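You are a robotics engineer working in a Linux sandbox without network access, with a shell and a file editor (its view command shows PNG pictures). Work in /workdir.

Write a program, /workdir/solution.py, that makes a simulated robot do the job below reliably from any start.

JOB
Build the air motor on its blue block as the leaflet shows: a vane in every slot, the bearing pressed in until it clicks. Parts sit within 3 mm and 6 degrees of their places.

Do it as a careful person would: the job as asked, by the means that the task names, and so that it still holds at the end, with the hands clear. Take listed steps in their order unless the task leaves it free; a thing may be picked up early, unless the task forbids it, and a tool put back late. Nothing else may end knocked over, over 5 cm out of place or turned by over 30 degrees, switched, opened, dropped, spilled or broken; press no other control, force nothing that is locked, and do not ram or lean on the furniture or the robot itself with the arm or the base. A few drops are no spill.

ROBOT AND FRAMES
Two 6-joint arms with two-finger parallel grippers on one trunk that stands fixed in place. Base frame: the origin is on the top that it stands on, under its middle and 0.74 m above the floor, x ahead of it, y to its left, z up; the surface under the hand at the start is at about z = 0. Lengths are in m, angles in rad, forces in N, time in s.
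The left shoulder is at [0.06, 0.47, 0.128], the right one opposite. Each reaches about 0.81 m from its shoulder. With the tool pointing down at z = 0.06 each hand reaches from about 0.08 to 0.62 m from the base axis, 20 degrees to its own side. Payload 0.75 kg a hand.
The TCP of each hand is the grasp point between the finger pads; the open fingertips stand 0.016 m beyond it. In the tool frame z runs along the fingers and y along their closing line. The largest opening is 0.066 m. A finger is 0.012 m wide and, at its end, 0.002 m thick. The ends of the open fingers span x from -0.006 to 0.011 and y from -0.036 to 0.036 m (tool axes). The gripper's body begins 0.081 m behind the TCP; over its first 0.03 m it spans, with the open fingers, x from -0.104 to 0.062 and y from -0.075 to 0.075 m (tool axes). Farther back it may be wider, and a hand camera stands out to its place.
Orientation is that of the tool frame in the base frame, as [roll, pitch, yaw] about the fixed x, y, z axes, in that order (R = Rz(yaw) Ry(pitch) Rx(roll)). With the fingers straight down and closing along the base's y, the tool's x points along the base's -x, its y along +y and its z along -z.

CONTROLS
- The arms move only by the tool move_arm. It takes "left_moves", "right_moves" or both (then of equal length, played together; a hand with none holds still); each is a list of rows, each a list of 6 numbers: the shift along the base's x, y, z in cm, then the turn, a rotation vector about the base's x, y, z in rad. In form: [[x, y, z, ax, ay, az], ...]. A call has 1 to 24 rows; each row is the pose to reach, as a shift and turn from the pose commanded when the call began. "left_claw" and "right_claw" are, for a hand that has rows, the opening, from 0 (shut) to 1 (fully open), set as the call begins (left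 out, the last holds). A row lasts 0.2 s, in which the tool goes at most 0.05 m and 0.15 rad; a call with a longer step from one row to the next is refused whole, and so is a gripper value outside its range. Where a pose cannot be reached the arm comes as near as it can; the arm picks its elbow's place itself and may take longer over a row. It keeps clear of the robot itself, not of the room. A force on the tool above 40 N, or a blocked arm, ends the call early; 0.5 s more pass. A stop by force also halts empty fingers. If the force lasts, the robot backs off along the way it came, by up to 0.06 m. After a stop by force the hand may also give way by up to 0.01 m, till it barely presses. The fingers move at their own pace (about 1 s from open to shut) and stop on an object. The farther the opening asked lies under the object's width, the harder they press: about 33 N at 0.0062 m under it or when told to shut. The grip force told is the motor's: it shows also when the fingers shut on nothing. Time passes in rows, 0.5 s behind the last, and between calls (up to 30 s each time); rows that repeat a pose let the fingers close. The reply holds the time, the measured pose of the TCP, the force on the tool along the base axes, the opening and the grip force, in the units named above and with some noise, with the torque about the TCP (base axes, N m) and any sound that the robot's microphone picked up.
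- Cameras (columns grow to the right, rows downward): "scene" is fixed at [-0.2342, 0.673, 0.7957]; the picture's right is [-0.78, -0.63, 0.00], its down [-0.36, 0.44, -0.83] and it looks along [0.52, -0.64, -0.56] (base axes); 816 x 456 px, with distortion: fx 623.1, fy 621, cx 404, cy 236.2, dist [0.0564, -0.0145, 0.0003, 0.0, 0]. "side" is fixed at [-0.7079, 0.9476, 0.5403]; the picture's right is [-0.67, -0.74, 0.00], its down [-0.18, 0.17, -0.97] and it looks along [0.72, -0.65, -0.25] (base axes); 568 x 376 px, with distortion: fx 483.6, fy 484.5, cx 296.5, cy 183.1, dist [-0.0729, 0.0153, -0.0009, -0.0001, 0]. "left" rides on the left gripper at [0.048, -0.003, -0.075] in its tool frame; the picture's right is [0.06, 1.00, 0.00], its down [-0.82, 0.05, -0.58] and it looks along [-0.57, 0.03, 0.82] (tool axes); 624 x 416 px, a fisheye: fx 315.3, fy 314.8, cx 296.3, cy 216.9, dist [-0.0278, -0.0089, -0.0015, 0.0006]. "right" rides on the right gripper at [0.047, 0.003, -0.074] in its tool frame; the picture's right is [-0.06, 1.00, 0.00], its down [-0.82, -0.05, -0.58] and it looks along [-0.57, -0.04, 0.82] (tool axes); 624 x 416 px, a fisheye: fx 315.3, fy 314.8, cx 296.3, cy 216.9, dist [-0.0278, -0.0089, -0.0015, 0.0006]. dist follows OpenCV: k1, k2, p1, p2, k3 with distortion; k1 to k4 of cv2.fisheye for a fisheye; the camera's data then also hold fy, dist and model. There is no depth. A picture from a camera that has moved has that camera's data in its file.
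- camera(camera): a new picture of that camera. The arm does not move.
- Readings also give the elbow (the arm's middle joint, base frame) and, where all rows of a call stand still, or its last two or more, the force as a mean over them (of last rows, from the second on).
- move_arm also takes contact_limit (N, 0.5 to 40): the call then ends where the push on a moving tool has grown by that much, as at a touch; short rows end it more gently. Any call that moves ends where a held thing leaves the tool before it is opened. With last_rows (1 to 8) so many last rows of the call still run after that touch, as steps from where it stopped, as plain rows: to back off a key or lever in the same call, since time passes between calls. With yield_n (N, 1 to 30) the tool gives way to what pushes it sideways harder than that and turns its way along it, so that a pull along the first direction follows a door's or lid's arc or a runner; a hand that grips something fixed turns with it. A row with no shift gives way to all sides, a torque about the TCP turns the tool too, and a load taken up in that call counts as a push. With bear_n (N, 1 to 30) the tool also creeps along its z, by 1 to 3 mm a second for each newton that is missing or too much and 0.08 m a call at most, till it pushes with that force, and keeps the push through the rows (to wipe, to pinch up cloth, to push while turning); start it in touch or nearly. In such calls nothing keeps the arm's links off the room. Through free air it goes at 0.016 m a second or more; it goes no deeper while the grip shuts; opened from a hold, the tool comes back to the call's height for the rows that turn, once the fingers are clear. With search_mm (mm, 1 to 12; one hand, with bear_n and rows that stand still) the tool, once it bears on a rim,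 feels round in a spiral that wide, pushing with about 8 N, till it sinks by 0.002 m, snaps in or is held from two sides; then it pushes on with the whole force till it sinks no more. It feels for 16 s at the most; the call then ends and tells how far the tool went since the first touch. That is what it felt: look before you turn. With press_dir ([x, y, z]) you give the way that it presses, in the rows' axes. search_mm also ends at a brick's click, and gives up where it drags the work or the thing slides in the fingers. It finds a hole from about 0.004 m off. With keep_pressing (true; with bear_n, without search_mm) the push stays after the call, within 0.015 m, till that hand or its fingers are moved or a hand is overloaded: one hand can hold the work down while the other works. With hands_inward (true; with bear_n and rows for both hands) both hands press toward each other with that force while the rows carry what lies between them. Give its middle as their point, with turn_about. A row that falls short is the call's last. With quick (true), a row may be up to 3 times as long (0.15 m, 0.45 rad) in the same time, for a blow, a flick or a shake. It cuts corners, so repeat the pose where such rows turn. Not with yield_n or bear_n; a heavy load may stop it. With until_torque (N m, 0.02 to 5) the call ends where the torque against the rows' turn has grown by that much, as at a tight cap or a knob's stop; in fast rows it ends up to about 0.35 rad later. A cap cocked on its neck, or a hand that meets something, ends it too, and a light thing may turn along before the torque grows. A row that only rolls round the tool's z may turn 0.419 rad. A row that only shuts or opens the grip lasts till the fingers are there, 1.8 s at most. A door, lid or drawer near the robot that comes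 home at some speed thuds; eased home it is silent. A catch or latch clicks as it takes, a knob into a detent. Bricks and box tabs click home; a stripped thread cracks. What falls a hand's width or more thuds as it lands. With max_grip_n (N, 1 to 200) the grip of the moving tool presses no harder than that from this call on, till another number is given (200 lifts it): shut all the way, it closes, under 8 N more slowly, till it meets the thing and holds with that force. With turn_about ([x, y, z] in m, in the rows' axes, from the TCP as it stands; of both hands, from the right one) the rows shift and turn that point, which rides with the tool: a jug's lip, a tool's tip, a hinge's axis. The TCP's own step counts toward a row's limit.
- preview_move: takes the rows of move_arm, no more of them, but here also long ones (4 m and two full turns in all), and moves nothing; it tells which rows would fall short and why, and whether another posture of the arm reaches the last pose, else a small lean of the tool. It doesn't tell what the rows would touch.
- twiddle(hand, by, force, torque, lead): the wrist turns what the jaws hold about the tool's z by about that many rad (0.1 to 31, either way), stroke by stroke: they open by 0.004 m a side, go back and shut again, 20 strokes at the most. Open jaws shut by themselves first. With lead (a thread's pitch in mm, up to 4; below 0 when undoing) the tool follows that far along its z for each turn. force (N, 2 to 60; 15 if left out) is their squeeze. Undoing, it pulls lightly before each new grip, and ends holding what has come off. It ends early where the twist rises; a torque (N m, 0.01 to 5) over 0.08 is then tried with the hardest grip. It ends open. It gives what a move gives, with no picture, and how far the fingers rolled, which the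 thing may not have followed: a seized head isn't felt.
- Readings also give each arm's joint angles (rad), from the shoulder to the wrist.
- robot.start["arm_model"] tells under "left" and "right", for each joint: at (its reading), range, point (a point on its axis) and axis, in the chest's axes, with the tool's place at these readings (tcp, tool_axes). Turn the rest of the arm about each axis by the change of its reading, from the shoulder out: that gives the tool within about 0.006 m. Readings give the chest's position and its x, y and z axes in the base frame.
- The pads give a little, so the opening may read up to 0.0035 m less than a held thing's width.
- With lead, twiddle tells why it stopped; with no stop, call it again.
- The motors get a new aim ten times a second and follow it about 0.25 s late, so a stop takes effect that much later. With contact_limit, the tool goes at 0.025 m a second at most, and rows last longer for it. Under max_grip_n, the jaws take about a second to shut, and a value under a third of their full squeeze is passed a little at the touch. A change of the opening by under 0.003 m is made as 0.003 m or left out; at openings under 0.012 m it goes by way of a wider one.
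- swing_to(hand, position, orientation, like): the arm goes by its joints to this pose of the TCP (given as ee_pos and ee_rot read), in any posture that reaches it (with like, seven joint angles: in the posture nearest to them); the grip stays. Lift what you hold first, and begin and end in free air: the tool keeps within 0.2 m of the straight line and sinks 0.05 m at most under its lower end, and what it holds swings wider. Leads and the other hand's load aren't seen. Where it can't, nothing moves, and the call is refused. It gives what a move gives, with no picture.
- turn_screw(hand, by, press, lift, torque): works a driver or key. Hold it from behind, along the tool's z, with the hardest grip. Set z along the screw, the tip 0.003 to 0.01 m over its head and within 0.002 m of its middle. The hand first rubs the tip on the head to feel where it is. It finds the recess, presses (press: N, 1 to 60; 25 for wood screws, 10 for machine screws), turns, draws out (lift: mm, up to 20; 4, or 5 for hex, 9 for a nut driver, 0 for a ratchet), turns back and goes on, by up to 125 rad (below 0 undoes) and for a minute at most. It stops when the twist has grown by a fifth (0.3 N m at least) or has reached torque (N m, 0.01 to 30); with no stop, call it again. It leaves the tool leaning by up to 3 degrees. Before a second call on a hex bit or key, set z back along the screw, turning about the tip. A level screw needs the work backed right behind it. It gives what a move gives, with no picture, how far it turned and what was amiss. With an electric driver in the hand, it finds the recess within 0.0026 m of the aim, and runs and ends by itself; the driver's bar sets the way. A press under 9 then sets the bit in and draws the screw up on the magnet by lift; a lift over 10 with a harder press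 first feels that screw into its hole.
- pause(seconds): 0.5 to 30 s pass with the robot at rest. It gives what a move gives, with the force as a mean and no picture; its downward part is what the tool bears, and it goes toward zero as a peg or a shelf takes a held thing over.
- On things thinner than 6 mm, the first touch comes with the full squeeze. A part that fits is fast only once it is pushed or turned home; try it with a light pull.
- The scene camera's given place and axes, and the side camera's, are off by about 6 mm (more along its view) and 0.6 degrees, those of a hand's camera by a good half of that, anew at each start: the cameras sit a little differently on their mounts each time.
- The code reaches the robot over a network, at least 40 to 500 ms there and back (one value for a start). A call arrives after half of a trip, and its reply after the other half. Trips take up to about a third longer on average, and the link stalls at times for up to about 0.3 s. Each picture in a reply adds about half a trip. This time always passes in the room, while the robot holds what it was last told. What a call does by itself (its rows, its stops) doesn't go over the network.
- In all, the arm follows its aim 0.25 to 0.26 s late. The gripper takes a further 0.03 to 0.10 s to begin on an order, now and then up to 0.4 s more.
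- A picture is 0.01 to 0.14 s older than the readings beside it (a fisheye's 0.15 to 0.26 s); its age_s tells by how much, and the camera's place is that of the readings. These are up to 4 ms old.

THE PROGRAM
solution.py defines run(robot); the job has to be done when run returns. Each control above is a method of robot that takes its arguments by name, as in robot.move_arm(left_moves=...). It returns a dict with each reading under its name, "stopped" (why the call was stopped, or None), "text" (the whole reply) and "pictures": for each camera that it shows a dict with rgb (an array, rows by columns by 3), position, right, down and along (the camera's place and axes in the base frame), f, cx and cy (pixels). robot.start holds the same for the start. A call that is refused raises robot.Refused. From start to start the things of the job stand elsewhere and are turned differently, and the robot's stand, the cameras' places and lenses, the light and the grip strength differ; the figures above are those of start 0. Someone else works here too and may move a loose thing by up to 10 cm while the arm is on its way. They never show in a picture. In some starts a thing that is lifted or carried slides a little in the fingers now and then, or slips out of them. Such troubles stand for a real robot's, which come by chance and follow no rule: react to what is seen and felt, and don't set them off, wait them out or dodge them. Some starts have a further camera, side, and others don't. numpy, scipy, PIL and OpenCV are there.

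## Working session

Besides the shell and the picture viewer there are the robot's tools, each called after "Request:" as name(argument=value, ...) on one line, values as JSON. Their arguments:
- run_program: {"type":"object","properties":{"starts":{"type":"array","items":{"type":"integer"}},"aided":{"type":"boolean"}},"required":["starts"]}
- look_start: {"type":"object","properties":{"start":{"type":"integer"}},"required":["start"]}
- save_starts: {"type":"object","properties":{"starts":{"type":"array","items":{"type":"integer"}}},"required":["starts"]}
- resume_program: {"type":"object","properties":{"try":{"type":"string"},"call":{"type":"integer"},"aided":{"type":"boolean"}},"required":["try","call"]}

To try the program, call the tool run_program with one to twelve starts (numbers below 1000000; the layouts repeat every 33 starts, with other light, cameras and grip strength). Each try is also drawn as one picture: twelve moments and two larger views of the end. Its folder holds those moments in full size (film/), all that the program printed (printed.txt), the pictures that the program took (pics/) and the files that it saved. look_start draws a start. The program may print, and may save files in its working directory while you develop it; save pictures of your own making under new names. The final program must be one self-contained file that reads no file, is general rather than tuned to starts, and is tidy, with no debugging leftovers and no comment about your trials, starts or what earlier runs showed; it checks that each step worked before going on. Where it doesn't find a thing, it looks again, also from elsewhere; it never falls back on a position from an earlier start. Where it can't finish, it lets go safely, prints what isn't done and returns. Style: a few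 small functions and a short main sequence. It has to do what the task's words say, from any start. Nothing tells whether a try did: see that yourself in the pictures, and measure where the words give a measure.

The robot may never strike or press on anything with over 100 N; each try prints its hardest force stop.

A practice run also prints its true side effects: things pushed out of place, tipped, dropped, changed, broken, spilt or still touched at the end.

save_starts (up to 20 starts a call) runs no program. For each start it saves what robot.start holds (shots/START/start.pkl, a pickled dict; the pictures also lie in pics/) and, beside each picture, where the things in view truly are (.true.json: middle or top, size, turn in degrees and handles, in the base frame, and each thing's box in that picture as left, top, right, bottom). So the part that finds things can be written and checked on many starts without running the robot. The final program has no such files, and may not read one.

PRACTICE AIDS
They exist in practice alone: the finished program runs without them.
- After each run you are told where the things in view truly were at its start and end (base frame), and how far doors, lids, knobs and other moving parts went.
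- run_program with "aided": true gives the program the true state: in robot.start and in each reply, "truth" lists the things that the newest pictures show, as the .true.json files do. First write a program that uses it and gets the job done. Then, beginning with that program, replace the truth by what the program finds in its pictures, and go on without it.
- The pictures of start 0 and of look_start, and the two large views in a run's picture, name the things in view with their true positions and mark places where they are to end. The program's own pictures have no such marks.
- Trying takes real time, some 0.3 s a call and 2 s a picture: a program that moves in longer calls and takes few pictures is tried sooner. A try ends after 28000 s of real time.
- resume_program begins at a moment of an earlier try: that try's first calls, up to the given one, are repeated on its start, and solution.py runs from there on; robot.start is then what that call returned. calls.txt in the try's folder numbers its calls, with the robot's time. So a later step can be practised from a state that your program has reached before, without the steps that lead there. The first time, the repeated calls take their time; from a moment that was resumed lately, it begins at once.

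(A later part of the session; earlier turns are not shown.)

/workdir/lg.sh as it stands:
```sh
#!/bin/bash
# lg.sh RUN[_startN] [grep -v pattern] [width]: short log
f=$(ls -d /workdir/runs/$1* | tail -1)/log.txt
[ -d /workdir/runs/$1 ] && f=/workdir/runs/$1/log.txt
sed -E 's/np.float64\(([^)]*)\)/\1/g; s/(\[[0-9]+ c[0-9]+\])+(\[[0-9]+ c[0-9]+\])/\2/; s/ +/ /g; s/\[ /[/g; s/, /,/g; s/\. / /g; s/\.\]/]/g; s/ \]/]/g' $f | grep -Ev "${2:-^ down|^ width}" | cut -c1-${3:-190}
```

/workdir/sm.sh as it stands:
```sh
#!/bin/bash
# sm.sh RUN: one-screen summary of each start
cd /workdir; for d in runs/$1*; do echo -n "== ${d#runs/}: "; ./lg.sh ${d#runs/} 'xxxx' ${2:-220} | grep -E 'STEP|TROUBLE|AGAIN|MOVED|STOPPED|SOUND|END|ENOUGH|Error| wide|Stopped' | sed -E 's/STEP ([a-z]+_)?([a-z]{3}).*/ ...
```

Request:
run_program(starts=[218,230,231,232,233,234,235,236,237,245,256,257], aided=true)

```text
start 218: the program ran to its end; ended at 1300 s after 702 calls; force stops 0; side effects: none; picture: runs/080_start218/film.png
truly, at the start (base frame, m): motor bench block middle [0.363, -0.245, 0.017], turned 53.0 degrees; motor cylinder middle [0.348, 0.101, 0.023], turned 86.0 degrees; dowel pin middle [0.256, 0.192, 0.039], turned -60.0 degrees; motor rotor middle [0.136, -0.009, 0.042], turned 63.0 degrees; rotor vane middle [0.173, -0.146, 0.028], turned -26.0 degrees; rotor vane middle [0.158, -0.179, 0.028], turned -26.0 degrees; rotor vane middle [0.142, -0.211, 0.028], turned -26.0 degrees; rotor vane middle [0.126, -0.244, 0.028], turned -26.0 degrees; rotor vane middle [0.111, -0.276, 0.028], turned -26.0 degrees; rotor vane middle [0.095, -0.309, 0.028], turned -26.0 degrees; front end plate middle [0.363, -0.014, 0.006], turned -125.0 degrees; ball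 bearing middle [0.251, -0.326, 0.004], turned -172.0 degrees; rotor holder middle [0.237, 0.225, 0.01], turned -60.0 degrees; vane holder middle [0.134, -0.227, 0.009], turned -116.0 degrees
truly, at the end (base frame, m): motor bench block middle [0.363, -0.245, 0.017], turned 53.0 degrees; motor cylinder middle [0.363, -0.245, 0.053], turned 53.0 degrees; dowel pin middle [0.344, -0.23, 0.048], turned -154.0 degrees; motor rotor middle [0.363, -0.245, 0.061], turned -6.0 degrees; rotor vane middle [0.378, -0.246, 0.052], turned -4.0 degrees; rotor vane middle [0.357, -0.231, 0.052], turned 114.0 degrees; rotor vane middle [0.348, -0.243, 0.052], turned 174.0 degrees; rotor vane middle [0.355, -0.257, 0.052], turned 54.0 degrees; rotor vane middle [0.369, -0.258, 0.052], turned 114.0 degrees; front end plate middle [0.363, -0.244, 0.081], turned 52.0 degrees; ball bearing middle [0.363, -0.244, 0.085], turned -176.0 degrees; fuse stand middle [0.225, 0.84, 0.007], turned 0.0 degrees

start 230: the program ran to its end; ended at 1300 s after 670 calls; force stops 0; side effects: none; picture: runs/080_start230/film.png
truly, at the start (base frame, m): motor bench block middle [0.373, -0.225, 0.017], turned 8.0 degrees; motor cylinder middle [0.411, -0.1, 0.023], turned 23.0 degrees; dowel pin middle [0.387, 0.162, 0.039], turned -94.0 degrees; motor rotor middle [0.192, 0.019, 0.042], turned -164.0 degrees; rotor vane middle [0.087, -0.19, 0.028], turned 32.0 degrees; rotor vane middle [0.106, -0.221, 0.028], turned 32.0 degrees; rotor vane middle [0.125, -0.251, 0.028], turned 32.0 degrees; rotor vane middle [0.144, -0.282, 0.028], turned 32.0 degrees; rotor vane middle [0.163, -0.313, 0.028], turned 32.0 degrees; rotor vane middle [0.182, -0.343, 0.028],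 turned 32.0 degrees; front end plate middle [0.322, 0.051, 0.006], turned -53.0 degrees; ball bearing middle [0.278, -0.122, 0.004], turned -43.0 degrees; rotor holder middle [0.39, 0.2, 0.01], turned -94.0 degrees; vane holder middle [0.134, -0.267, 0.009], turned -58.0 degrees; fuse stand middle [0.275, 0.79, 0.007], turned 0.0 degrees
truly, at the end (base frame, m): motor bench block middle [0.373, -0.225, 0.017], turned 8.0 degrees; motor cylinder middle [0.374, -0.224, 0.053], turned 8.0 degrees; dowel pin middle [0.37, -0.2, 0.048], turned 159.0 degrees; motor rotor middle [0.373, -0.225, 0.061], turned -172.0 degrees; rotor vane middle [0.367, -0.239, 0.052], turned 68.0 degrees; rotor vane middle [0.357, -0.227, 0.052], turned 7.0 degrees; rotor vane middle [0.364, -0.214, 0.052], turned -52.0 degrees; rotor vane middle [0.383, -0.237, 0.052], turned 128.0 degrees; rotor vane middle [0.387, -0.223, 0.052], turned -172.0 degrees; rotor vane middle [0.379, -0.212, 0.052], turned -112.0 degrees; front end plate middle [0.374, -0.225, 0.081], turned 8.0 degrees; ball bearing middle [0.374, -0.225, 0.085], turned -93.0 degrees; fuse stand middle [0.275, 0.79, 0.007], turned 0.0 degrees; vane holder middle [0.14, -0.267, 0.009], turned -58.0 degrees

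start 231: the program ran to its end; ended at 1483 s after 786 calls; force stops 0; side effects: none; picture: runs/080_start231/film.png
truly, at the start (base frame, m): motor bench block middle [0.304, -0.149, 0.017], turned 176.0 degrees; motor cylinder middle [0.36, -0.006, 0.023], turned 37.0 degrees; dowel pin middle [0.164, 0.082, 0.039], turned -120.0 degrees; motor rotor middle [0.117, -0.018, 0.042], turned -88.0 degrees; rotor vane middle [0.266, -0.291, 0.028], turned 23.0 degrees; rotor vane middle [0.279, -0.324, 0.028], turned 23.0 degrees; rotor vane middle [0.293, -0.357, 0.028], turned 23.0 degrees; rotor vane middle [0.307, -0.391, 0.028], turned 23.0 degrees; rotor vane middle [0.321, -0.424, 0.028], turned 23.0 degrees; rotor vane middle [0.335, -0.457, 0.028], turned 23.0 degrees; front end plate middle [0.127, -0.32, 0.006], turned 47.0 degrees; ball bearing middle [0.512, -0.399, 0.004], turned 157.0 degrees; vane holder middle [0.3, -0.374, 0.009], turned -67.0 degrees; fuse stand middle [0.275, 0.74, 0.007], turned 0.0 degrees; air motor leaflet middle [0.565, -0.068, 0.133], turned -88.0 degrees
truly, at the end (base frame, m): motor bench block middle [0.304, -0.149, 0.017], turned 176.0 degrees; motor cylinder middle [0.304, -0.149, 0.053], turned 175.0 degrees; dowel pin middle [0.302, -0.173, 0.048], turned -127.0 degrees; motor rotor middle [0.304, -0.149, 0.061], turned -122.0 degrees; rotor vane middle [0.296, -0.161, 0.052], turned 58.0 degrees; rotor vane middle [0.289, -0.148, 0.052], turned -1.0 degrees; rotor vane middle [0.311, -0.162, 0.052], turned 118.0 degrees; rotor vane middle [0.319, -0.149, 0.052], turned 178.0 degrees; rotor vane middle [0.297, -0.137, 0.052], turned -60.0 degrees; rotor vane middle [0.311, -0.137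, 0.052], turned 59.0 degrees; front end plate middle [0.303, -0.148, 0.081], turned 176.0 degrees; ball bearing middle [0.303, -0.148, 0.085], turned 178.0 degrees; vane holder middle [0.306, -0.381, 0.009], turned -69.0 degrees; fuse stand middle [0.275, 0.74, 0.007], turned 0.0 degrees

start 232: the program ran to its end; ended at 1214 s after 666 calls; force stops 0; side effects: none; picture: runs/080_start232/film.png
truly, at the start (base frame, m): motor bench block middle [0.155, 0.015, 0.017], turned -52.0 degrees; motor cylinder middle [0.305, -0.106, 0.023], turned -164.0 degrees; dowel pin middle [0.285, 0.052, 0.039], turned -96.0 degrees; motor rotor middle [0.203, 0.165, 0.02], turned -98.0 degrees; rotor vane middle [0.313, -0.281, 0.028], turned -11.0 degrees; rotor vane middle [0.306, -0.317, 0.028], turned -11.0 degrees; rotor vane middle [0.3, -0.352, 0.028], turned -11.0 degrees; rotor vane middle [0.293, -0.387, 0.028], turned -11.0 degrees; rotor vane middle [0.286, -0.423, 0.028], turned -11.0 degrees; rotor vane middle [0.28, -0.458, 0.028], turned -11.0 degrees; front end plate middle [0.4, -0.215, 0.006], turned -116.0 degrees; ball bearing middle [0.167, -0.269, 0.004], turned 124.0 degrees; vane holder middle [0.296, -0.37, 0.009], turned -101.0 degrees; fuse stand middle [0.275, 0.79, 0.007], turned 0.0 degrees; rotor holder middle [0.288, 0.09, 0.01], turned -96.0 degrees
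truly, at the end (base frame, m): motor bench block middle [0.155, 0.015, 0.017], turned -52.0 degrees; motor cylinder middle [0.155, 0.015, 0.053], turned -52.0 degrees; dowel pin middle [0.174, 0.03, 0.048], turned -172.0 degrees; motor rotor middle [0.155, 0.015, 0.061], turned -50.0 degrees; rotor vane middle [0.159, 0.028, 0.052], turned 70.0 degrees; rotor vane middle [0.144, 0.027, 0.052], turned -51.0 degrees; rotor vane middle [0.169, 0.017, 0.052], turned -172.0 degrees; rotor vane middle [0.14, 0.012, 0.052], turned 8.0 degrees; rotor vane middle [0.163, 0.004, 0.052], turned 130.0 degrees; rotor vane middle [0.149, 0.0, 0.052], turned 70.0 degrees; front end plate middle [0.155, 0.015, 0.081], turned -53.0 degrees; ball bearing middle [0.155, 0.015, 0.085], turned -168.0 degrees; vane holder middle [0.295, -0.375, 0.009], turned -101.0 degrees; fuse stand middle [0.275, 0.79, 0.007], turned 0.0 degrees

start 233: the program ran to its end; ended at 1228 s after 663 calls; force stops 0; side effects: none; picture: runs/080_start233/film.png
truly, at the start (base frame, m): motor bench block middle [0.391, -0.175, 0.017], turned -9.0 degrees; motor cylinder middle [0.167, 0.115, 0.023], turned -35.0 degrees; dowel pin middle [0.294, 0.171, 0.039], turned -76.0 degrees; motor rotor middle [0.203, 0.005, 0.042], turned -158.0 degrees; rotor vane middle [0.196, -0.077, 0.028], turned 21.0 degrees; rotor vane middle [0.209, -0.111, 0.028], turned 21.0 degrees; rotor vane middle [0.222, -0.144, 0.028], turned 21.0 degrees; rotor vane middle [0.234, -0.178, 0.028], turned 21.0 degrees; rotor vane middle [0.247, -0.211, 0.028], turned 21.0 degrees; rotor vane middle [0.26, -0.245, 0.028], turned 21.0 degrees; front end plate middle [0.329, -0.348, 0.006], turned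 44.0 degrees; ball bearing middle [0.393, 0.039, 0.004], turned -54.0 degrees; vane holder middle [0.228, -0.161, 0.009], turned -69.0 degrees; rotor holder middle [0.285, 0.208, 0.01], turned -76.0 degrees; air motor leaflet middle [0.577, -0.026, 0.133], turned -89.0 degrees
truly, at the end (base frame, m): motor bench block middle [0.391, -0.175, 0.017], turned -9.0 degrees; motor cylinder middle [0.391, -0.175, 0.053], turned -9.0 degrees; dowel pin middle [0.395, -0.151, 0.048], turned 171.0 degrees; motor rotor middle [0.391, -0.175, 0.061], turned -72.0 degrees; rotor vane middle [0.408, -0.178, 0.052], turned 166.0 degrees; rotor vane middle [0.396, -0.19, 0.052], turned 106.0 degrees; rotor vane middle [0.401, -0.164, 0.052], turned -134.0 degrees; rotor vane middle [0.381, -0.187, 0.052], turned 46.0 degrees; rotor vane middle [0.386, -0.16, 0.052], turned -74.0 degrees; rotor vane middle [0.376, -0.172, 0.052], turned 167.0 degrees; front end plate middle [0.391, -0.175, 0.081], turned -9.0 degrees; ball bearing middle [0.391, -0.175, 0.085], turned -94.0 degrees

start 234: the program ran to its end; ended at 671 s after 342 calls; force stops 0; side effects: none; picture: runs/080_start234/film.png
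truly, at the start (base frame, m): motor bench block middle [0.208, 0.001, 0.017], turned 85.0 degrees; motor cylinder middle [0.088, 0.166, 0.023], turned 28.0 degrees; dowel pin middle [0.21, 0.255, 0.039], turned -103.0 degrees; motor rotor middle [0.326, 0.108, 0.042], turned -131.0 degrees; rotor vane middle [0.052, -0.161, 0.028], turned 31.0 degrees; rotor vane middle [0.071, -0.192, 0.028], turned 31.0 degrees; rotor vane middle [0.089, -0.222, 0.028], turned 31.0 degrees; rotor vane middle [0.108, -0.253, 0.028], turned 31.0 degrees; rotor vane middle [0.126, -0.284, 0.028], turned 31.0 degrees; rotor vane middle [0.145, -0.315, 0.028], turned 31.0 degrees; front end plate middle [0.248, -0.207, 0.006], turned 157.0 degrees; ball bearing middle [0.282, -0.099, 0.004], turned 35.0 degrees; rotor holder middle [0.219, 0.293, 0.01], turned -103.0 degrees; air motor leaflet middle [0.491, -0.061, 0.133], turned -88.0 degrees; vane holder middle [0.098, -0.238, 0.009], turned -59.0 degrees
truly, at the end (base frame, m): motor bench block middle [0.208, 0.001, 0.017], turned 85.0 degrees; motor cylinder middle [0.208, 0.001, 0.053], turned 85.0 degrees; dowel pin middle [0.183, 0.003, 0.048], turned -65.0 degrees; motor rotor middle [0.208, 0.001, 0.061], turned -154.0 degrees; rotor vane middle [0.052, -0.161, 0.028], turned 31.0 degrees; rotor vane middle [0.071, -0.192, 0.028], turned 31.0 degrees; rotor vane middle [0.089, -0.222, 0.028], turned 31.0 degrees; rotor vane middle [0.108, -0.253, 0.028], turned 31.0 degrees; rotor vane middle [0.126, -0.284, 0.028], turned 31.0 degrees; rotor vane middle [0.145, -0.315, 0.028], turned 31.0 degrees; front end plate middle [0.248, -0.207, 0.006], turned 157.0 degrees; ball bearing middle [0.282, -0.099, 0.004], turned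 35.0 degrees; rotor holder middle [0.22, 0.293, 0.01], turned -103.0 degrees

start 235: the program ran to its end; ended at 1233 s after 704 calls; force stops 0; side effects: none; picture: runs/080_start235/film.png
truly, at the start (base frame, m): motor bench block middle [0.16, -0.153, 0.017], turned 112.0 degrees; motor cylinder middle [0.16, 0.152, 0.023], turned 179.0 degrees; dowel pin middle [0.07, 0.217, 0.039], turned -57.0 degrees; motor rotor middle [0.085, 0.098, 0.042], turned -174.0 degrees; rotor vane middle [0.044, -0.094, 0.028], turned -1.0 degrees; rotor vane middle [0.043, -0.13, 0.028], turned -1.0 degrees; rotor vane middle [0.043, -0.166, 0.028], turned -1.0 degrees; rotor vane middle [0.042, -0.202, 0.028], turned -1.0 degrees; rotor vane middle [0.041, -0.238, 0.028], turned -1.0 degrees; rotor vane middle [0.041, -0.274, 0.028], turned -1.0 degrees; front end plate middle [-0.115, -0.004, 0.006], turned -42.0 degrees; ball bearing middle [0.21, 0.01, 0.004], turned -135.0 degrees; rod handle leaflet middle [0.706, 0.32, 0.113], turned 90.0 degrees; air motor leaflet middle [0.358, -0.049, 0.133], turned -89.0 degrees; vane holder middle [0.042, -0.184, 0.009], turned -91.0 degrees
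truly, at the end (base frame, m): motor bench block middle [0.16, -0.153, 0.017], turned 112.0 degrees; motor cylinder middle [0.16, -0.153, 0.053], turned 109.0 degrees; motor rotor middle [0.16, -0.153, 0.061], turned 172.0 degrees; rotor vane middle [0.168, -0.141, 0.052], turned -128.0 degrees; rotor vane middle [0.154, -0.139, 0.052], turned -68.0 degrees; rotor vane middle [0.174, -0.155, 0.052], turned 172.0 degrees; rotor vane middle [0.146, -0.151, 0.052], turned 172.0 degrees; rotor vane middle [0.165, -0.166, 0.052], turned -68.0 degrees; rotor vane middle [0.15, -0.165, 0.052], turned 53.0 degrees; front end plate middle [0.16, -0.152, 0.081], turned 111.0 degrees; ball bearing middle [0.16, -0.152, 0.085], turned -110.0 degrees

start 236: the program ran to its end; ended at 1214 s after 667 calls; force stops 0; side effects: none; picture: runs/080_start236/film.png
truly, at the start (base frame, m): motor bench block middle [0.303, 0.003, 0.017], turned 131.0 degrees; motor cylinder middle [0.11, -0.109, 0.023], turned 115.0 degrees; dowel pin middle [0.262, 0.154, 0.039], turned -120.0 degrees; motor rotor middle [0.156, -0.025, 0.042], turned -142.0 degrees; rotor vane middle [0.205, -0.273, 0.028], turned 28.0 degrees; rotor vane middle [0.222, -0.305, 0.028], turned 28.0 degrees; rotor vane middle [0.239, -0.337, 0.028], turned 28.0 degrees; rotor vane middle [0.255, -0.369, 0.028], turned 28.0 degrees; rotor vane middle [0.272, -0.401, 0.028], turned 28.0 degrees; rotor vane middle [0.289, -0.433, 0.028], turned 28.0 degrees; front end plate middle [0.205, -0.139, 0.006], turned -142.0 degrees; ball bearing middle [0.302, -0.19, 0.004], turned 67.0 degrees; vane holder middle [0.247, -0.353, 0.009], turned -62.0 degrees; rotor holder middle [0.281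, 0.187, 0.01], turned -120.0 degrees; air motor leaflet middle [0.521, -0.123, 0.133], turned -92.0 degrees; fuse stand middle [0.225, 0.79, 0.007], turned 0.0 degrees
truly, at the end (base frame, m): motor bench block middle [0.303, 0.003, 0.017], turned 131.0 degrees; motor cylinder middle [0.303, 0.003, 0.053], turned 131.0 degrees; dowel pin middle [0.285, -0.013, 0.048], turned -81.0 degrees; motor rotor middle [0.303, 0.003, 0.061], turned -168.0 degrees; rotor vane middle [0.299, -0.011, 0.052], turned 72.0 degrees; rotor vane middle [0.317, 0.006, 0.052], turned 12.0 degrees; rotor vane middle [0.294, 0.014, 0.052], turned 132.0 degrees; front end plate middle [0.303, 0.003, 0.081], turned 131.0 degrees; ball bearing middle [0.303, 0.003, 0.085], turned 82.0 degrees; vane holder middle [0.253, -0.354, 0.009], turned -63.0 degrees; fuse stand middle [0.225, 0.79, 0.007], turned 0.0 degrees

start 237: the program ran to its end; ended at 1262 s after 680 calls; force stops 0; side effects: none; picture: runs/080_start237/film.png
truly, at the start (base frame, m): motor bench block middle [0.136, -0.108, 0.017], turned 164.0 degrees; motor cylinder middle [0.232, 0.04, 0.023], turned -34.0 degrees; dowel pin middle [0.201, 0.16, 0.039], turned -126.0 degrees; motor rotor middle [0.307, 0.167, 0.02], turned 58.0 degrees; rotor vane middle [0.297, -0.277, 0.028], turned 15.0 degrees; rotor vane middle [0.306, -0.312, 0.028], turned 15.0 degrees; rotor vane middle [0.315, -0.347, 0.028], turned 15.0 degrees; rotor vane middle [0.325, -0.381, 0.028], turned 15.0 degrees; rotor vane middle [0.334, -0.416, 0.028], turned 15.0 degrees; rotor vane middle [0.343, -0.451, 0.028], turned 15.0 degrees; front end plate middle [0.403, -0.121, 0.006], turned 126.0 degrees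; ball bearing middle [0.429, -0.379, 0.004], turned -16.0 degrees; vane holder middle [0.32, -0.364, 0.009], turned -75.0 degrees; air motor leaflet middle [0.586, -0.137, 0.133], turned -93.0 degrees; rotor holder middle [0.223, 0.191, 0.01], turned -126.0 degrees; fuse stand middle [0.275, 0.79, 0.007], turned 0.0 degrees
truly, at the end (base frame, m): motor bench block middle [0.136, -0.108, 0.017], turned 164.0 degrees; motor cylinder middle [0.136, -0.108, 0.053], turned 164.0 degrees; dowel pin middle [0.129, -0.132, 0.048], turned -135.0 degrees; motor rotor middle [0.136, -0.108, 0.061], turned -17.0 degrees; rotor vane middle [0.139, -0.123, 0.052], turned 101.0 degrees; rotor vane middle [0.125, -0.118, 0.052], turned 41.0 degrees; rotor vane middle [0.15, -0.112, 0.052], turned 162.0 degrees; rotor vane middle [0.122, -0.104, 0.052], turned -19.0 degrees; rotor vane middle [0.147, -0.098, 0.052], turned -138.0 degrees; rotor vane middle [0.132, -0.094, 0.052], turned -79.0 degrees; front end plate middle [0.136, -0.108, 0.081], turned 164.0 degrees; ball bearing middle [0.136, -0.108, 0.085], turned 85.0 degrees; vane holder middle [0.325, -0.368, 0.009], turned -75.0 degrees; fuse stand middle [0.275, 0.79, 0.007], turned 0.0 degrees

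start 245: the program ran to its end; ended at 1764 s after 1083 calls; force stops 1, the hardest at 56 N; side effects: none; picture: runs/080_start245/film.png
truly, at the start (base frame, m): motor bench block middle [0.208, -0.092, 0.017], turned -172.0 degrees; motor cylinder middle [0.176, 0.033, 0.023], turned 77.0 degrees; dowel pin middle [0.304, 0.103, 0.039], turned -85.0 degrees; motor rotor middle [0.392, 0.083, 0.042], turned -136.0 degrees; rotor vane middle [0.182, -0.2, 0.028], turned -5.0 degrees; rotor vane middle [0.179, -0.236, 0.028], turned -5.0 degrees; rotor vane middle [0.176, -0.272, 0.028], turned -5.0 degrees; rotor vane middle [0.174, -0.308, 0.028], turned -5.0 degrees; rotor vane middle [0.171, -0.344, 0.028], turned -5.0 degrees; rotor vane middle [0.168, -0.379, 0.028], turned -5.0 degrees; front end plate middle [0.327, -0.25, 0.006], turned -93.0 degrees; ball bearing middle [0.254, -0.254, 0.004], turned 147.0 degrees; vane holder middle [0.175, -0.29, 0.009], turned -95.0 degrees; rotor holder middle [0.3, 0.14, 0.01], turned -85.0 degrees; fuse stand middle [0.225, 0.79, 0.007], turned 0.0 degrees
truly, at the end (base frame, m): motor bench block middle [0.208, -0.092, 0.017], turned -172.0 degrees; motor cylinder middle [0.208, -0.093, 0.053], turned -172.0 degrees; dowel pin middle [0.211, -0.117, 0.048], turned -48.0 degrees; motor rotor middle [0.207, -0.092, 0.061], turned 8.0 degrees; rotor vane middle [0.201, -0.106, 0.052], turned -115.0 degrees; rotor vane middle [0.191, -0.094, 0.052], turned 4.0 degrees; rotor vane middle [0.217, -0.105, 0.052], turned 125.0 degrees; front end plate middle [0.355, -0.271, 0.006], turned 153.0 degrees; ball bearing middle [0.294, -0.188, 0.004], turned 142.0 degrees; fuse stand middle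 [0.225, 0.79, 0.007], turned 0.0 degrees; vane holder middle [0.206, -0.269, 0.009], turned -93.0 degrees

start 256: the program ran to its end; ended at 1257 s after 705 calls; force stops 0; side effects: none; picture: runs/080_start256/film.png
truly, at the start (base frame, m): motor bench block middle [0.293, 0.02, 0.017], turned -144.0 degrees; motor cylinder middle [0.287, -0.219, 0.023], turned -133.0 degrees; dowel pin middle [0.279, 0.205, 0.039], turned -85.0 degrees; motor rotor middle [0.142, 0.16, 0.042], turned -133.0 degrees; rotor vane middle [0.082, -0.125, 0.028], turned 19.0 degrees; rotor vane middle [0.094, -0.16, 0.028], turned 19.0 degrees; rotor vane middle [0.105, -0.194, 0.028], turned 19.0 degrees; rotor vane middle [0.117, -0.228, 0.028], turned 19.0 degrees; rotor vane middle [0.128, -0.262, 0.028], turned 19.0 degrees; rotor vane middle [0.14, -0.296, 0.028], turned 19.0 degrees; front end plate middle [0.194, -0.421, 0.006], turned -159.0 degrees; ball bearing middle [0.36, -0.408, 0.004], turned -137.0 degrees; air motor leaflet middle [0.544, -0.032, 0.133], turned -93.0 degrees; rotor holder middle [0.276, 0.243, 0.01], turned -85.0 degrees; vane holder middle [0.111, -0.211, 0.009], turned -71.0 degrees
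truly, at the end (base frame, m): motor bench block middle [0.293, 0.019, 0.017], turned -144.0 degrees; motor cylinder middle [0.294, 0.019, 0.053], turned -145.0 degrees; dowel pin middle [0.308, -0.001, 0.048], turned -143.0 degrees; motor rotor middle [0.293, 0.019, 0.061], turned -146.0 degrees; rotor vane middle [0.279, 0.01, 0.052], turned 35.0 degrees; rotor vane middle [0.294, 0.006, 0.052], turned 94.0 degrees; rotor vane middle [0.305, 0.013, 0.052], turned -25.0 degrees; rotor vane middle [0.292, 0.034, 0.052], turned 94.0 degrees; rotor vane middle [0.278, 0.026, 0.052], turned -25.0 degrees; rotor vane middle [0.305, 0.028, 0.052], turned -145.0 degrees; front end plate middle [0.293, 0.019, 0.081], turned -145.0 degrees; ball bearing middle [0.293, 0.019, 0.085], turned -70.0 degrees; rotor holder middle [0.276, 0.243, 0.01], turned -86.0 degrees

start 257: the program ran to its end; ended at 1227 s after 656 calls; force stops 0; side effects: none; picture: runs/080_start257/film.png
truly, at the start (base frame, m): motor bench block middle [0.14, 0.022, 0.017], turned 8.0 degrees; motor cylinder middle [0.307, -0.025, 0.023], turned 65.0 degrees; dowel pin middle [0.371, 0.173, 0.039], turned -112.0 degrees; motor rotor middle [0.15, 0.152, 0.042], turned -112.0 degrees; rotor vane middle [0.146, -0.217, 0.028], turned 11.0 degrees; rotor vane middle [0.153, -0.253, 0.028], turned 11.0 degrees; rotor vane middle [0.16, -0.288, 0.028], turned 11.0 degrees; rotor vane middle [0.167, -0.323, 0.028], turned 11.0 degrees; rotor vane middle [0.174, -0.359, 0.028], turned 11.0 degrees; rotor vane middle [0.181, -0.394, 0.028], turned 11.0 degrees; front end plate middle [0.411, 0.089, 0.006], turned 90.0 degrees; ball bearing middle [0.341, -0.233, 0.004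], turned -100.0 degrees; rotor holder middle [0.385, 0.208, 0.01], turned -112.0 degrees; vane holder middle [0.164, -0.306, 0.009], turned -79.0 degrees; fuse stand middle [0.275, 0.79, 0.007], turned 0.0 degrees
truly, at the end (base frame, m): motor bench block middle [0.14, 0.022, 0.017], turned 8.0 degrees; motor cylinder middle [0.14, 0.021, 0.053], turned 8.0 degrees; dowel pin middle [0.137, 0.046, 0.048], turned -140.0 degrees; motor rotor middle [0.14, 0.021, 0.061], turned -112.0 degrees; rotor vane middle [0.134, 0.008, 0.052], turned 67.0 degrees; rotor vane middle [0.149, 0.01, 0.052], turned 129.0 degrees; rotor vane middle [0.125, 0.019, 0.052], turned 7.0 degrees; rotor vane middle [0.156, 0.024, 0.052], turned 9.0 degrees; rotor vane middle [0.131, 0.033, 0.052], turned 129.0 degrees; rotor vane middle [0.145, 0.035, 0.052], turned -112.0 degrees; front end plate middle [0.14, 0.021, 0.081], turned 8.0 degrees; ball bearing middle [0.14, 0.021, 0.085], turned -33.0 degrees; vane holder middle [0.168, -0.305, 0.009], turned -77.0 degrees
```

```bash
cd /workdir && ./sm.sh 080
```

```text
== 080_start218: ove;bea;par;pin;cyl;pin;rot; AGAIN;rot;van;van;van;van;van;van;van;pla;bea;MOVED ball bearing [0.251,-0.326,0.004] -172.0 -> [0.226,-0.393,0.004] -169.0 0;w;!bearing cannot be seen;bea;snap;END 702 2015 [cyl [0 0 53] 0/0,pin [1 24 48] 153/1,rot [0 0 61] -58/0,pla [1 1 81] 0/0,bea [1 1 85] 131/0,[(52,14.3,0),(52,14.4,0),(52,15.0,0),(52,15.1,0),(52,15.2,0)]];
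== 080_start230: ove;bea;par;pin;cyl;pin;rot;rot;van;van;van;[168 c400] AGAIN;van;van;van;[216 c522] AGAIN;van;pla; AGAIN;bea;bea;snap;END 670 2023 [cyl [1 1 53] 0/0,pin [1 25 48] 150/0,rot [0 0 61] -180/0,pla [1 0 81] 0/0,bea [1 0 85] -101/0,[(52,14.1,0),(52,14.2,0),(52,14.3,0),(52,15.2,0),(52,15.6,0),(52,16.1,0)]];
== 080_start231: ove;bea;par;pin;w;!pin does not sit in its place;cyl; AGAIN; AGAIN; AGAIN; AGAIN;pin;rot;rot;van;van;van;van;van;van;van;pla;[312 c702] AGAIN;bea;bea;snap;END 786 2312 [cyl [0 0 53] 0/0,pin [0 24 48] 57/1,rot [0 0 61] 62/0,pla [1 -1 81] 0/0,bea [1 -1 85] 2/0,[(52,13.9,0),(52,13.9,0),(52,14.4,0),(52,14.8,0),(52,15.0,0),(52,15.0,0)]];
== 080_start232: ove;bea;par;pin;cyl;pin;rot;rot;van;van;van;van;[169 c430] AGAIN;van;van;van;pla;bea;MOVED ball bearing [0.167,-0.269,0.004] 124.0 -> [0.248,-0.298,0.004] 125.0 0;w;!bearing cannot be seen;bea;snap;END 666 1899 [cyl [0 0 53] 0/0,pin [0 24 48] -119/1,rot [0 0 61] 2/0,pla [0 0 81] 0/0,bea [0 0 85] -116/0,[(52,13.6,0),(52,13.6,0),(52,14.1,0),(52,15.3,0),(52,16.2,0),(52,16.3,0)]];
== 080_start233: ove;bea;par;pin;w;cyl;pin;rot;rot;van;van;van;van;van;van;van;pla;bea;w;bea;snap;END 663 2009 [cyl [0 0 53] 0/0,pin [0 24 48] -180/0,rot [0 0 61] -63/0,pla [0 0 81] 0/0,bea [0 0 85] -85/0,[(52,14.9,0),(52,15.3,0),(52,15.6,0),(52,15.8,0),(52,15.8,0),(52,17.3,0)]];
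== 080_start234: ove;bea;par;pin;[46 c113] AGAIN;cyl; AGAIN;pin;rot;rot;w;!block and the pin and the cylinder and the rotor cannot be seen;w;!block and the pin and the cylinder and the rotor cannot be seen;w;!block and the pin and the cylinder and the rotor cannot be seen;w;!block and the pin and the cylinder and the rotor cannot be seen;Stopped;END 342 984 [cyl [0 0 53] 0/0,pin [0 25 48] -150/1,rot [0 0 61] 121/0,[]];
== 080_start235: ove;bea;par;pin;[46 c116] AGAIN;cyl;MOVED motor cylinder [0.16,0.152,0.023] 179.0 -> [0.205,0.202,0.023] 179.0 0;w;!cylinder cannot be seen;pin;rot;w;rot;van;[154 c370] AGAIN;van;van;van;van;van;van;pla;bea;bea;snap;END 704 1917 [cyl [0 0 53] -2/0,pin [0 25 48] -58/1,rot [0 0 61] 59/0,pla [1 0 81] 0/0,bea [1 0 85] 137/0,[(52,13.9,0),(52,14.1,0),(52,14.1,0),(52,14.4,0),(52,15.2,0),(52,15.6,0)]];
== 080_start236: ove;bea;par;pin;cyl;pin;w;w;w;rot;rot;w;!block and the pin and the cylinder and the rotor cannot be seen;van;van;van;[170 c388] AGAIN;[174 c395] AGAIN;van; AGAIN;van;van;van;pla;bea;bea;snap;END 667 1997 [cyl [0 0 53] 0/0,pin [0 24 48] 148/1,rot [0 0 61] 60/0,pla [0 0 81] 0/0,bea [0 0 85] -49/0,[(52,13.9,0),(52,14.2,0),(52,14.3,0),(52,14.6,0),(52,15.3,0),(52,16.3,0)]];
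== 080_start237: ove;bea;par;pin;cyl;w;pin;rot;w; AGAIN;rot;van;van;van;van;van;van;van;pla;bea;bea;snap;END 680 1985 [cyl [0 0 53] 0/0,pin [0 25 48] 60/0,rot [0 0 61] 178/0,pla [0 0 81] 0/0,bea [0 0 85] -79/0,[(52,14.6,0),(52,14.6,0),(52,14.6,0),(52,14.9,0),(52,14.9,0),(52,15.3,0)]];
== 080_start245: ove;bea;par;pin;cyl;w;pin;rot; AGAIN; AGAIN; AGAIN; AGAIN;[134 c312] AGAIN;[139 c319] AGAIN; AGAIN;w; AGAIN;!rotor does not go in;rot;van;MOVED vane holder [0.175,-0.29,0.009] -95.0 -> [0.202,-0.274,0.011] -94.0 0;van;van;MOVED ball bearing [0.254,-0.254,0.004] 147.0 -> [0.284,-0.204,0.004] 142.0 0;MOVED ball bearing [0.284,-0.204,0.004] 142.0 -> [0.294,-0.188,0.004] 142.0 0;van;van;van;van;pla; AGAIN; AGAIN; AGAIN; AGAIN; AGAIN; AGAIN; AGAIN; AGAIN;!front plate does not go in; AGAIN; AGAIN; AGAIN; AGAIN; AGAIN; AGAIN; AGAIN; AGAIN;!front plate does not go in; AGAIN; AGAIN; AGAIN; AGAIN; AGAIN; AGAIN; AGAIN;!front plate cannot be seen in the fingers;!front plate cannot be seen in the fingers;Stopped;STOPPED;END 1083 2953 [cyl [0 1 53] 0/0,pin [1 25 48] 124/1,rot [1 0 61] -180/0,[(52,15.7,0),(52,15.8,0),(52,17.1,0)]];
== 080_start256: ove;bea;par;pin;[46 c115] AGAIN;cyl;[77 c178] AGAIN;pin;rot;rot;van;[147 c332] AGAIN;[151 c339] AGAIN;van;van; AGAIN;van;van;van;van;pla;[262 c623] AGAIN;bea;bea;snap;END 705 1995 [cyl [-1 1 53] 0/0,pin [0 25 48] 0/1,rot [0 0 61] -2/0,pla [0 0 81] 0/0,bea [0 0 85] 73/0,[(52,13.0,0),(52,13.4,0),(52,15.0,0),(52,15.0,0),(52,16.6,0),(52,16.6,0)]];
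== 080_start257: ove;bea;par;pin;cyl;pin;rot;rot;van;van;van;van;van;van;van;pla; AGAIN; AGAIN; AGAIN;bea;bea;snap;END 656 1944 [cyl [0 -1 53] 0/0,pin [0 24 48] -148/1,rot [0 -1 61] -119/0,pla [0 -1 81] 0/0,bea [0 -1 85] -40/0,[(52,13.9,0),(52,14.2,0),(52,15.0,0),(52,15.2,0),(52,15.3,0),(52,16.1,0);
```

```bash
cd /workdir && ./lg.sh 080_start234 '^ down|^ width' 190 | sed -n '/placed rotor/,$p' | grep -v truth | head -16; ./lg.sh 080_start236 '^ down|^ width' 190 | sed -n '/placed rotor/,$p' | grep -v truth | head -12
```

```text
[133 c296] placed rotor [0.31 0.31 0.59 0.09 21.12] [(72,72),(13,9),(108,89),(95,91)] ['cyl [0 0 53] 0/0','pin [0 25 48] -150/1','rot [0 0 61] 121/0',[]]
CHECKPOINT s7 call 296
STEP square_rotor
 guesses block [0.6,0.95]
[134 c301] spot block True 99 98 [-0.51 1.3] true-off [2 0] -0
[135 c302] wide [('block',0,0),('pin',0,0),('cylinder',0,0),('rotor',0,0)][136 c302] -> [0 0 0] [(0,0),(0,0),(0,0),(0,0)]
lost sight [('block',0,0),('pin',0,0),('cylinder',0,0),('rotor',0,0)]
TROUBLE square_rotor the block and the pin and the cylinder and the rotor cannot be seen
 guesses block [0.6,0.95]
[137 c312] spot block True 83 83 [-0.07 -1.3] true-off [2 -1] -0
[138 c313] wide [('block',0,0),('pin',0,0),('cylinder',0,0),('rotor',0,0)][139 c313] -> [0 0 0] [(0,0),(0,0),(0,0),(0,0)]
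lost sight [('block',0,0),('pin',0,0),('cylinder',0,0),('rotor',0,0)]
TROUBLE square_rotor the block and the pin and the cylinder and the rotor cannot be seen
 guesses block [0.6,0.93]
[140 c323] spot block True 100 97 [0.56 0.72] true-off [2 -0] -0
[141 c324] wide [('block',0,0),('pin',0,0),('cylinder',0,0),('rotor',0,0)][142 c324] -> [0 0 0] [(0,0),(0,0),(0,0),(0,0)]
[124 c272] placed rotor [-0.1 -0.67 0.15 0.03 -1.25] [(63,62),(13,10),(95,71),(92,83)] ['cyl [0 0 53] 0/0','pin [0 24 48] 148/1','rot [0 0 61] 59/0',[]]
CHECKPOINT s7 call 272
STEP square_rotor
 guesses block [0.6,0.91]
[125 c274] spot block True 102 96 [-0.03 0.35] true-off [-3 -3] -1
[126 c275] wide [('block',0,0),('pin',0,0),('cylinder',0,0),('rotor',0,0)][127 c275] -> [0 0 0] [(0,0),(0,0),(0,0),(0,0)]
lost sight [('block',0,0),('pin',0,0),('cylinder',0,0),('rotor',0,0)]
TROUBLE square_rotor the block and the pin and the cylinder and the rotor cannot be seen
 guesses block [0.6,0.95]
[128 c285] spot block True 83 83 [0.18 -0.02] true-off [-3 -3] -0
[129 c286] slots 0.7 0.24
[130 c286]CHECKPOINT s8 call 286
```

```bash
cd /workdir && grep -n "nearest(" src/*.py | cut -c1-150; ./lg.sh 080_start245 'xxx' 170 | grep -E 'calibrate|seat|plan ' | sed -E 's/,0\.[0-9]{6,}//g' | sed -n '1p;7,8p;14,40p'; ./lg.sh 080_start245 'guesses|^ down|^ width' 170 | sed -n '/STEP set_rotor/,/STEP square/p' | grep -E -B1 'AGAIN|peek|held|placed' | grep -v '^--' | sed -E 's/ rotor//' | head -44
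```

```text
src/c_outlines.py:302:    def nearest(self, point):
src/e_finding.py:145:    point, arm = apply(thing.pose, [0, 0, 0.03]), bench.nearest(thing.pose[:3, 3])
src/e_finding.py:159:    arm = bench.nearest(point)
src/f_steps.py:73:    for shoulder in (arm.shoulder, arm.bench.nearest(part.pose[:3, 3]).shoulder):
src/f_steps.py:533:    way = 1 if apply(inverse(bench.block.pose), bench.nearest(bench.holder.pose[:3, 3]).shoulder)[0] < 0 else -1
src/f_steps.py:602:    find_slots(bench.nearest(bench.block.pose[:3, 3]))
src/f_steps.py:627:    views = np.array(list(vane_ends(bench.nearest(bench.block.pose[:3, 3]))))
[9 c4]seat [75,73,73,73,72,72,73,72,72] [0.01 -0.67 1.54 -0.42 5.19 -2.23]
[15 c20]calibrate [(168,166),(76,76)] [-9 5 3 64 -20 28 1 1 0 -1 2 -1 8 -3]
[24 c20]seat [67,65,65,65,64,64,65,43,64] [1.16 0.1 7.61 -0.51 -4.76 -3.89]
[30 c36]calibrate [(155,155),(76,64)] [-1 1 -5 -7 -4 -40 -1 -1 1 0 8 0 -7 -4]
plan pin right 2.54 lean 0.45 [1.17 0.75 1.1 -0.02 0.85 0.11] [1.02 0.03 2.18 0.48 0.64 -0.98]
plan cylinder right 1.97 lean 0.15 [1.37 0.59 1.34 -0.08 1.1 0.63] [1.12 0.27 1.76 0.17 1.14 -1.65]
plan pin right 1.55 lean 0.0 [1.17 0.17 1.79 0 1.19 -0.48] [1.17 0.17 1.79 0 1.19 -0.48]
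plan rotor left 1.83 lean 0.45 [-0.84 0.3 1.71 -0.03 0.69 -0.1] [-1.26 0.52 1.29 -0.15 0.9 0.17]
plan vane holder right 1.29 lean 0.15 [1.06 -0.1 2.46 -0.07 0.93 -0.33] [1 -0.02 2.37 -0.08 0.94 -0.38]
plan vane right 2.26 lean 0.15 [0.55 -0.35 2.56 0.11 1.06 -2.52] [1.2 0.08 1.89 0 1.03 0.05]
plan vane right 2.04 lean 0.15 [0.92 -0.4 2.6 -0.16 0.87 1.13] [1.1 0.16 1.79 0.16 1.15 -1.15]
plan vane right 1.96 lean 0.15 [1.02 -0.28 2.5 -0.18 0.87 1.24] [1.3 0.16 1.78 -0.14 1.15 1.27]
plan vane right 2.18 lean 0.15 [1.08 -0.17 2.39 -0.17 0.87 1.29] [1.1 0.29 1.59 0.13 1.35 -2.15]
plan vane right 2.17 lean 0.15 [1.14 -0.07 2.28 -0.18 0.89 1.34] [1.1 0.3 1.59 0.13 1.36 -2.16]
plan vane right 3.31 lean 0.15 [1.16 0.04 2.15 -0.17 0.91 1.36] [1.19 0.19 1.75 0 1.07 0.06]
plan rotor right 1.37 lean 0.0 [1.19 0.24 1.69 0.01 1.22 0.32] [1.2 0.23 1.7 0.01 1.22 -0.71]
plan rotor right 1.39 lean 0.0 [1.19 0.23 1.69 0.01 1.23 0.32] [1.2 0.23 1.7 0.01 1.22 -0.97]
plan rotor right 1.38 lean 0.0 [1.19 0.23 1.69 0.01 1.23 0.28] [1.2 0.23 1.7 0.01 1.22 -0.97]
[280 c689]plan rotor right 1.31 lean 0.0 [1.2 0.23 1.69 0 1.23 -0.02] [1.2 0.23 1.69 0 1.23 -0.19]
plan front plate right 2.27 lean 0.0 [0.69 0.19 2.08 0.01 0.88 -2.07] [1.2 0.24 1.71 0.01 1.2 -0.19]
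plan front plate right 1.91 lean 0.0 [0.59 0.24 2 0.01 0.9 -0.43] [1.2 0.24 1.71 0.01 1.2 -0.46]
[105 c251] round [0.43 0.13 0.35 0.98 1.26] [(124,85)]
 held 101 77 [-0.78 -0.19 0.2 10.67 1.16] true [-0 -4 -0] tilt 1
[107 c256] peek 101 90 [0.11 0.23 0.1 4.82 -4.28] true [-1 -4 -3] tilt 1 
[111 c264] lower 40.0 [0.3 -2.2 5.6 10.7 5.1] 12.4 [(42,41),(0,0),(67,45),(101,62)] true [-2 -3 -2] tilt 1
 AGAIN
[112 c267] peek 101 90 [0.23 1.74 0.02 23.25 -2.54] true [-2 -5 -3] tilt 2 
 peek 101 89 [0.04 0.08 0.01 1.18 -0.58] true [-3 -4 -4] tilt 0 
[117 c277] lower 40.0 [-0.7 -3.7 5.5 20.3 1.8] 9.9 [(39,38),(0,0),(55,43),(101,48)] true [-1 -3 -2] tilt 1
 AGAIN
[118 c280] peek 104 93 [0.14 2.45 0.01 31.6 -3.07] true [-2 -6 -2] tilt 2 
 peek 104 90 [-0.01 0.1 0.04 0.33 -1.48] true [-2 -5 -4] tilt 1 
[123 c290] lower 40.0 [-0.6 -1.5 5.1 9.6 3.1] 8.9 [(39,38),(0,0),(58,41),(104,90)] true [-1 -5 -1] tilt 0
 AGAIN
[124 c293] peek 104 93 [0.02 0.96 0.06 11.92 -1.17] true [-2 -6 -2] tilt 1 
[125 c295] peek 104 92 [0.01 0.09 0.03 0.77 -0.95] true [-2 -5 -3] tilt 1 
[130 c305] lower 40.0 [0.4 -3.5 5.6 17.6 6.4] 10.2 [(36,36),(0,0),(49,39),(104,45)] true [-1 -4 -2] tilt 1
 AGAIN
 peek 105 91 [-0.05 2.74 -0.03 36.67 -2.25] true [-2 -6 -2] tilt 2 
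[132 c310] peek 106 91 [-0.03 0.14 -0.04 2.72 -1.65] true [-3 -5 -2] tilt 1 
[134 c312] AGAIN
[136 c315] peek 110 86 [0.09 -0.09 -1.57 6.6 -51.35] true [-2 -6 -2] tilt 1 
 peek 110 91 [0.02 0.2 0.08 1.29 -5.52] true [-2 -5 -3] tilt 1 
[139 c319] AGAIN
[141 c322] peek 112 92 [-0.06 0.08 -0.85 9.45 -43.37] true [-2 -7 -2] tilt 0 
 peek 112 88 [-0.03 0.04 0.05 1.67 -2.38] true [-2 -6 -2] tilt 1 
[146 c332] lower 40.0 [0.3 -3.8 5.5 15.8 1.4] 9.0 [(34,33),(0,0),(40,32),(112,60)] true [-2 -5 -1] tilt 1
 AGAIN
[148 c336] peek 116 94 [-0.25 2.2 -1.88 29.08 -25.84] true [-3 -6 -3] tilt 1 
 peek 115 94 [0.02 -0.08 0.02 1.42 -0.07] true [-3 -7 -2] tilt 2 
[154 c347] lower 40.0 [1 -2.9 10.5 24 2.3] 8.0 [(30,20),(0,0),(33,31),(116,55)] true [-1 -8 -1] tilt 4
 AGAIN
[155 c352] spot block True 89 68 [-1.24 0.37] true-off [1 4] -1
 peek 116 89 [-0.07 0.3 0.27 4.13 -0.8] true [-2 -5 -2] tilt 1 
[168 c375] lower -3.0 [0.1 -1.6 3.2 10.7 4] 1.1 [(54,49),(0,0),(79,54),(84,42)] true [-2 -5 -1] tilt 2
[170 c381] placed [0.03 0.94 0.22 0.21 11.17] [(38,38),(10,6),(73,62),(94,76)] ['cyl [0 1 53] 0/0','pin [1 25 48] 124/1','rot [1 0 61] 0/0',[]]
```

```bash
cd /workdir && ./lg.sh 080_start245 'guesses|^ down|^ width' 230 | sed -n '/STEP square_rot/,/STEP set_plate/p' | grep -E 'ends|sunk|turned|slots|STEP|MOVED|rotor yaw' | sed -E 's/\(52,([0-9.]+),0\)/\1/g; s/^(\[[0-9]+ c[0-9]+\])//' | cut -c1-150;  ./lg.sh 080_start245 'guesses|^ down|^ width' 170 | sed -n '/STEP set_plate/,$p' | grep -E -B1 'AGAIN|held|TROUBLE' | grep -Ev '^--|^ AGAIN' | sed -E 's/ front plate//; s/\[\(.*\)\]//' | head -40
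```

```text
STEP square_rotor
 slots 0.1 0.28
STEP set_vane
MOVED vane holder [0.175,-0.29,0.009] -95.0 -> [0.202,-0.274,0.011] -94.0 0
 sunk [-0.16 0.42 23.83 4.42 15.22] 3.1 -30 -2 [1.9,0.8,5.9]
 ends [-5.5 -5.5 -5.5 -5.5 14.1 -5.5] 38.0 [14.3]
STEP set_vane
 sunk [-0.02 -0.2 24.43 3.43 -1.03] 0.0 31 -1 [2.1,0.9,5.9]
 ends [-5.5 -5.5 -5.5 -5.5 13.7 14.1] 41.0 [13.6,14.3]
STEP set_vane
MOVED ball bearing [0.254,-0.254,0.004] 147.0 -> [0.284,-0.204,0.004] 142.0 0
MOVED ball bearing [0.284,-0.204,0.004] 142.0 -> [0.294,-0.188,0.004] 142.0 0
 sunk [-0.15 0.19 21.99 4.98 -2.99] 0.0 -91 3 [-0.8,1.6,4.4]
 ends [-5.5 -5.5 -5.5 13.7 13.7 14.5] 36.0 [13.6,14.1,14.3]
STEP set_vane
 sunk [0.5 0.42 19.36 1.71 -0.87] 0.0 -150 2 [1.1,2.9,4.9]
 ends [-5.5 -5.5 17.7 13.3 13.3 -5.5] 39.0 [13.6,14.1,14.3,18.4]
STEP set_vane
 sunk [0.2 -0.23 21.7 4.64 2.36] 0.0 92 0 [1.5,2.0,5.0]
 ends [13.3 -5.5 17.7 -5.5 13.7 14.1] 36.0 [13.2,13.6,14.1,14.3,18.4]
STEP set_vane
 sunk [0.06 -0.63 28.5 0.22 0.61] -3.1 151 1 [-0.2,-3.9,0.3]
 ends [13.3 18.9 18.5 13.7 13.7 13.7] 45.0 [13.2,13.6,14.1,14.3,18.4,18.4]
STEP check_vanes
 ends [13.7 18.9 18.1 13.7 14.1 13.7] 39.0 [13.2,13.6,14.1,14.3,18.4,18.4]
 ends [13.3 18.9 18.1 14.1 14.1 13.7] 43.0 [13.2,13.6,14.1,14.3,18.4,18.4]
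 ends [12.5 18.5 18.1 14.1 13.7 14.1] 38.0 [13.2,13.6,14.1,14.3,18.4,18.4]
 turned 1.04 [-0.23 0.12 -0.63 13.79 -2.75] [2.4,2.8,-5.1]
 slots 0.4 0.18
 rotor yaw -14.8 ['cyl [0 1 53] 0/0','pin [1 25 48] 124/1','rot [1 0 61] 45/0',[13.6,14.1,14.9,15.0,18.1,19.7]]
 turned 1.31 [-0.47 -0.79 -0.45 9.61 9.56] [4.8,8.1,-3.1]
 slots -0.1 0.19
 rotor yaw -12.4 ['cyl [0 1 53] 0/0','pin [1 25 48] 124/1','rot [1 0 61] 107/0',[15.1,15.2,15.7,15.8,16.4,18.0]]
 turned 1.26 [-1 -0.92 -0.93 7.18 3.66] [6.2,12.9,0.3]
 slots 0.4 0.2
 rotor yaw -9.8 ['cyl [0 1 53] 0/0','pin [1 25 48] 124/1','rot [1 0 61] 170/0',[15.7,15.8,16.0,17.0,17.0,17.5]]
 slots 0.3 0.21
 turned 0.17 [-0.53 0.01 -0.1 1.27 1.76] [-0.1,-3.8,1.9]
 slots 0.4 0.2
 rotor yaw 0.1 ['cyl [0 1 53] 0/0','pin [1 25 48] 124/1','rot [1 0 61] -180/0',[15.0,15.7,16.1,17.1,17.1,17.8]]
STEP set_plate
[290 c716] round [-0.2 -0.56 0.34 3.76 -3.61] 
 held 123 105 [-0.05 -0.12 -0.01 10.18 10.74] true [-3 -0 -1] tilt 0
[300 c732] lower 23.0 [0.3 -0.3 5.8 4.2 8] 10.1  true [-2 -1 -0] tilt 4
[308 c745] lower 23.0 [0.3 -1.3 4.6 9.5 -1.8] 13.5  true [-2 -2 -0] tilt 6
[317 c760] lower 23.0 [-0.5 -0.8 4.9 9.7 -0.7] 11.4  true [-2 -1 -1] tilt 6
[325 c773] lower 23.0 [-0 -0.9 5 12.1 -1.3] 10.8  true [-2 -1 -1] tilt 6
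[333 c786] lower 23.0 [0.4 -1 5.5 5.1 6] 11.5  true [-2 -1 -0] tilt 4
[341 c799] lower 23.0 [1.1 -1.2 5.2 7.7 -0.2] 13.8  true [-2 -1 -0] tilt 6
[350 c814] lower 23.0 [-0.3 -1.1 3.6 8.3 0.1] 10.4  true [-2 -1 0] tilt 12
[359 c827] lower 23.0 [-0.4 -2 5.1 10.6 3.5] 10.9  true [-2 -1 -1] tilt 7
TROUBLE set_plate the does not go in
[371 c846] lower 23.0 [-0.7 -0.7 4.9 7.2 -1.7] 9.6  true [-2 -1 -1] tilt 6
[380 c859] lower 23.0 [-0.3 -1.2 4.5 6.5 -3.1] 6.0  true [-2 -1 -0] tilt 8
[388 c872] lower 23.0 [-0.1 -2.5 5.5 11.9 4.4] 8.5  true [-2 -1 -0] tilt 4
[397 c887] lower 23.0 [-0.7 -2.6 5.1 18.5 -1.5] 9.6  true [-2 -1 -1] tilt 7
[407 c904] lower 23.0 [-0.5 -1.7 5.6 8 -1] 6.8  true [-2 -1 -1] tilt 3
[417 c921] lower 23.0 [-0.2 -2.3 5.6 10.6 -2.3] 9.0  true [-2 -1 -1] tilt 3
[425 c934] lower 23.0 [-0.8 -2.3 5.4 15.9 3.4] 7.8  true [-3 -1 -1] tilt 3
[433 c947] lower 23.0 [-0.8 -2.4 5.6 12.7 0.3] 8.5  true [-2 -1 -1] tilt 3
TROUBLE set_plate the does not go in
[437 c969] round [0.73 -0.48 -0.26 4.2 0.1] 
 held 122 102 [-0.03 -0.29 0.23 9.11 4.94] true [-3 -0 -1] tilt 0
[447 c984] lower 23.0 [0.6 0.1 5.5 5.2 1.2] 7.4  true [-2 -1 -1] tilt 4
[455 c997] lower 23.0 [-0.1 -1.5 3.6 7.3 -1.5] 9.1  true [-2 -1 -1] tilt 17
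[464 c1010] lower 23.0 [-0.3 -1.5 3.7 13.3 3.1] 7.2  true [-2 -1 -1] tilt 18
[473 c1023] lower 23.0 [-0.4 -2 5.4 11 -5.5] 8.0  true [-2 -2 -1] tilt 6
[481 c1036] lower 23.0 [-0.9 -2.2 5.5 17.3 -4.7] 7.3  true [-2 -1 -1] tilt 6
[489 c1049] lower 23.0 [0.1 -1.9 5.5 15 4.4] 6.7  true [-2 -2 -2] tilt 6
[498 c1064] lower 16.0 [-1.7 -4.7 9.4 32.3 2.8] 5.8  true [-2 -2 -1] tilt 29
TROUBLE set_plate the cannot be seen in the fingers
[501 c1072] spot block True 49 49 [-0.7 -0.13] true-off [1 1] -1
TROUBLE set_plate the cannot be seen in the fingers
```

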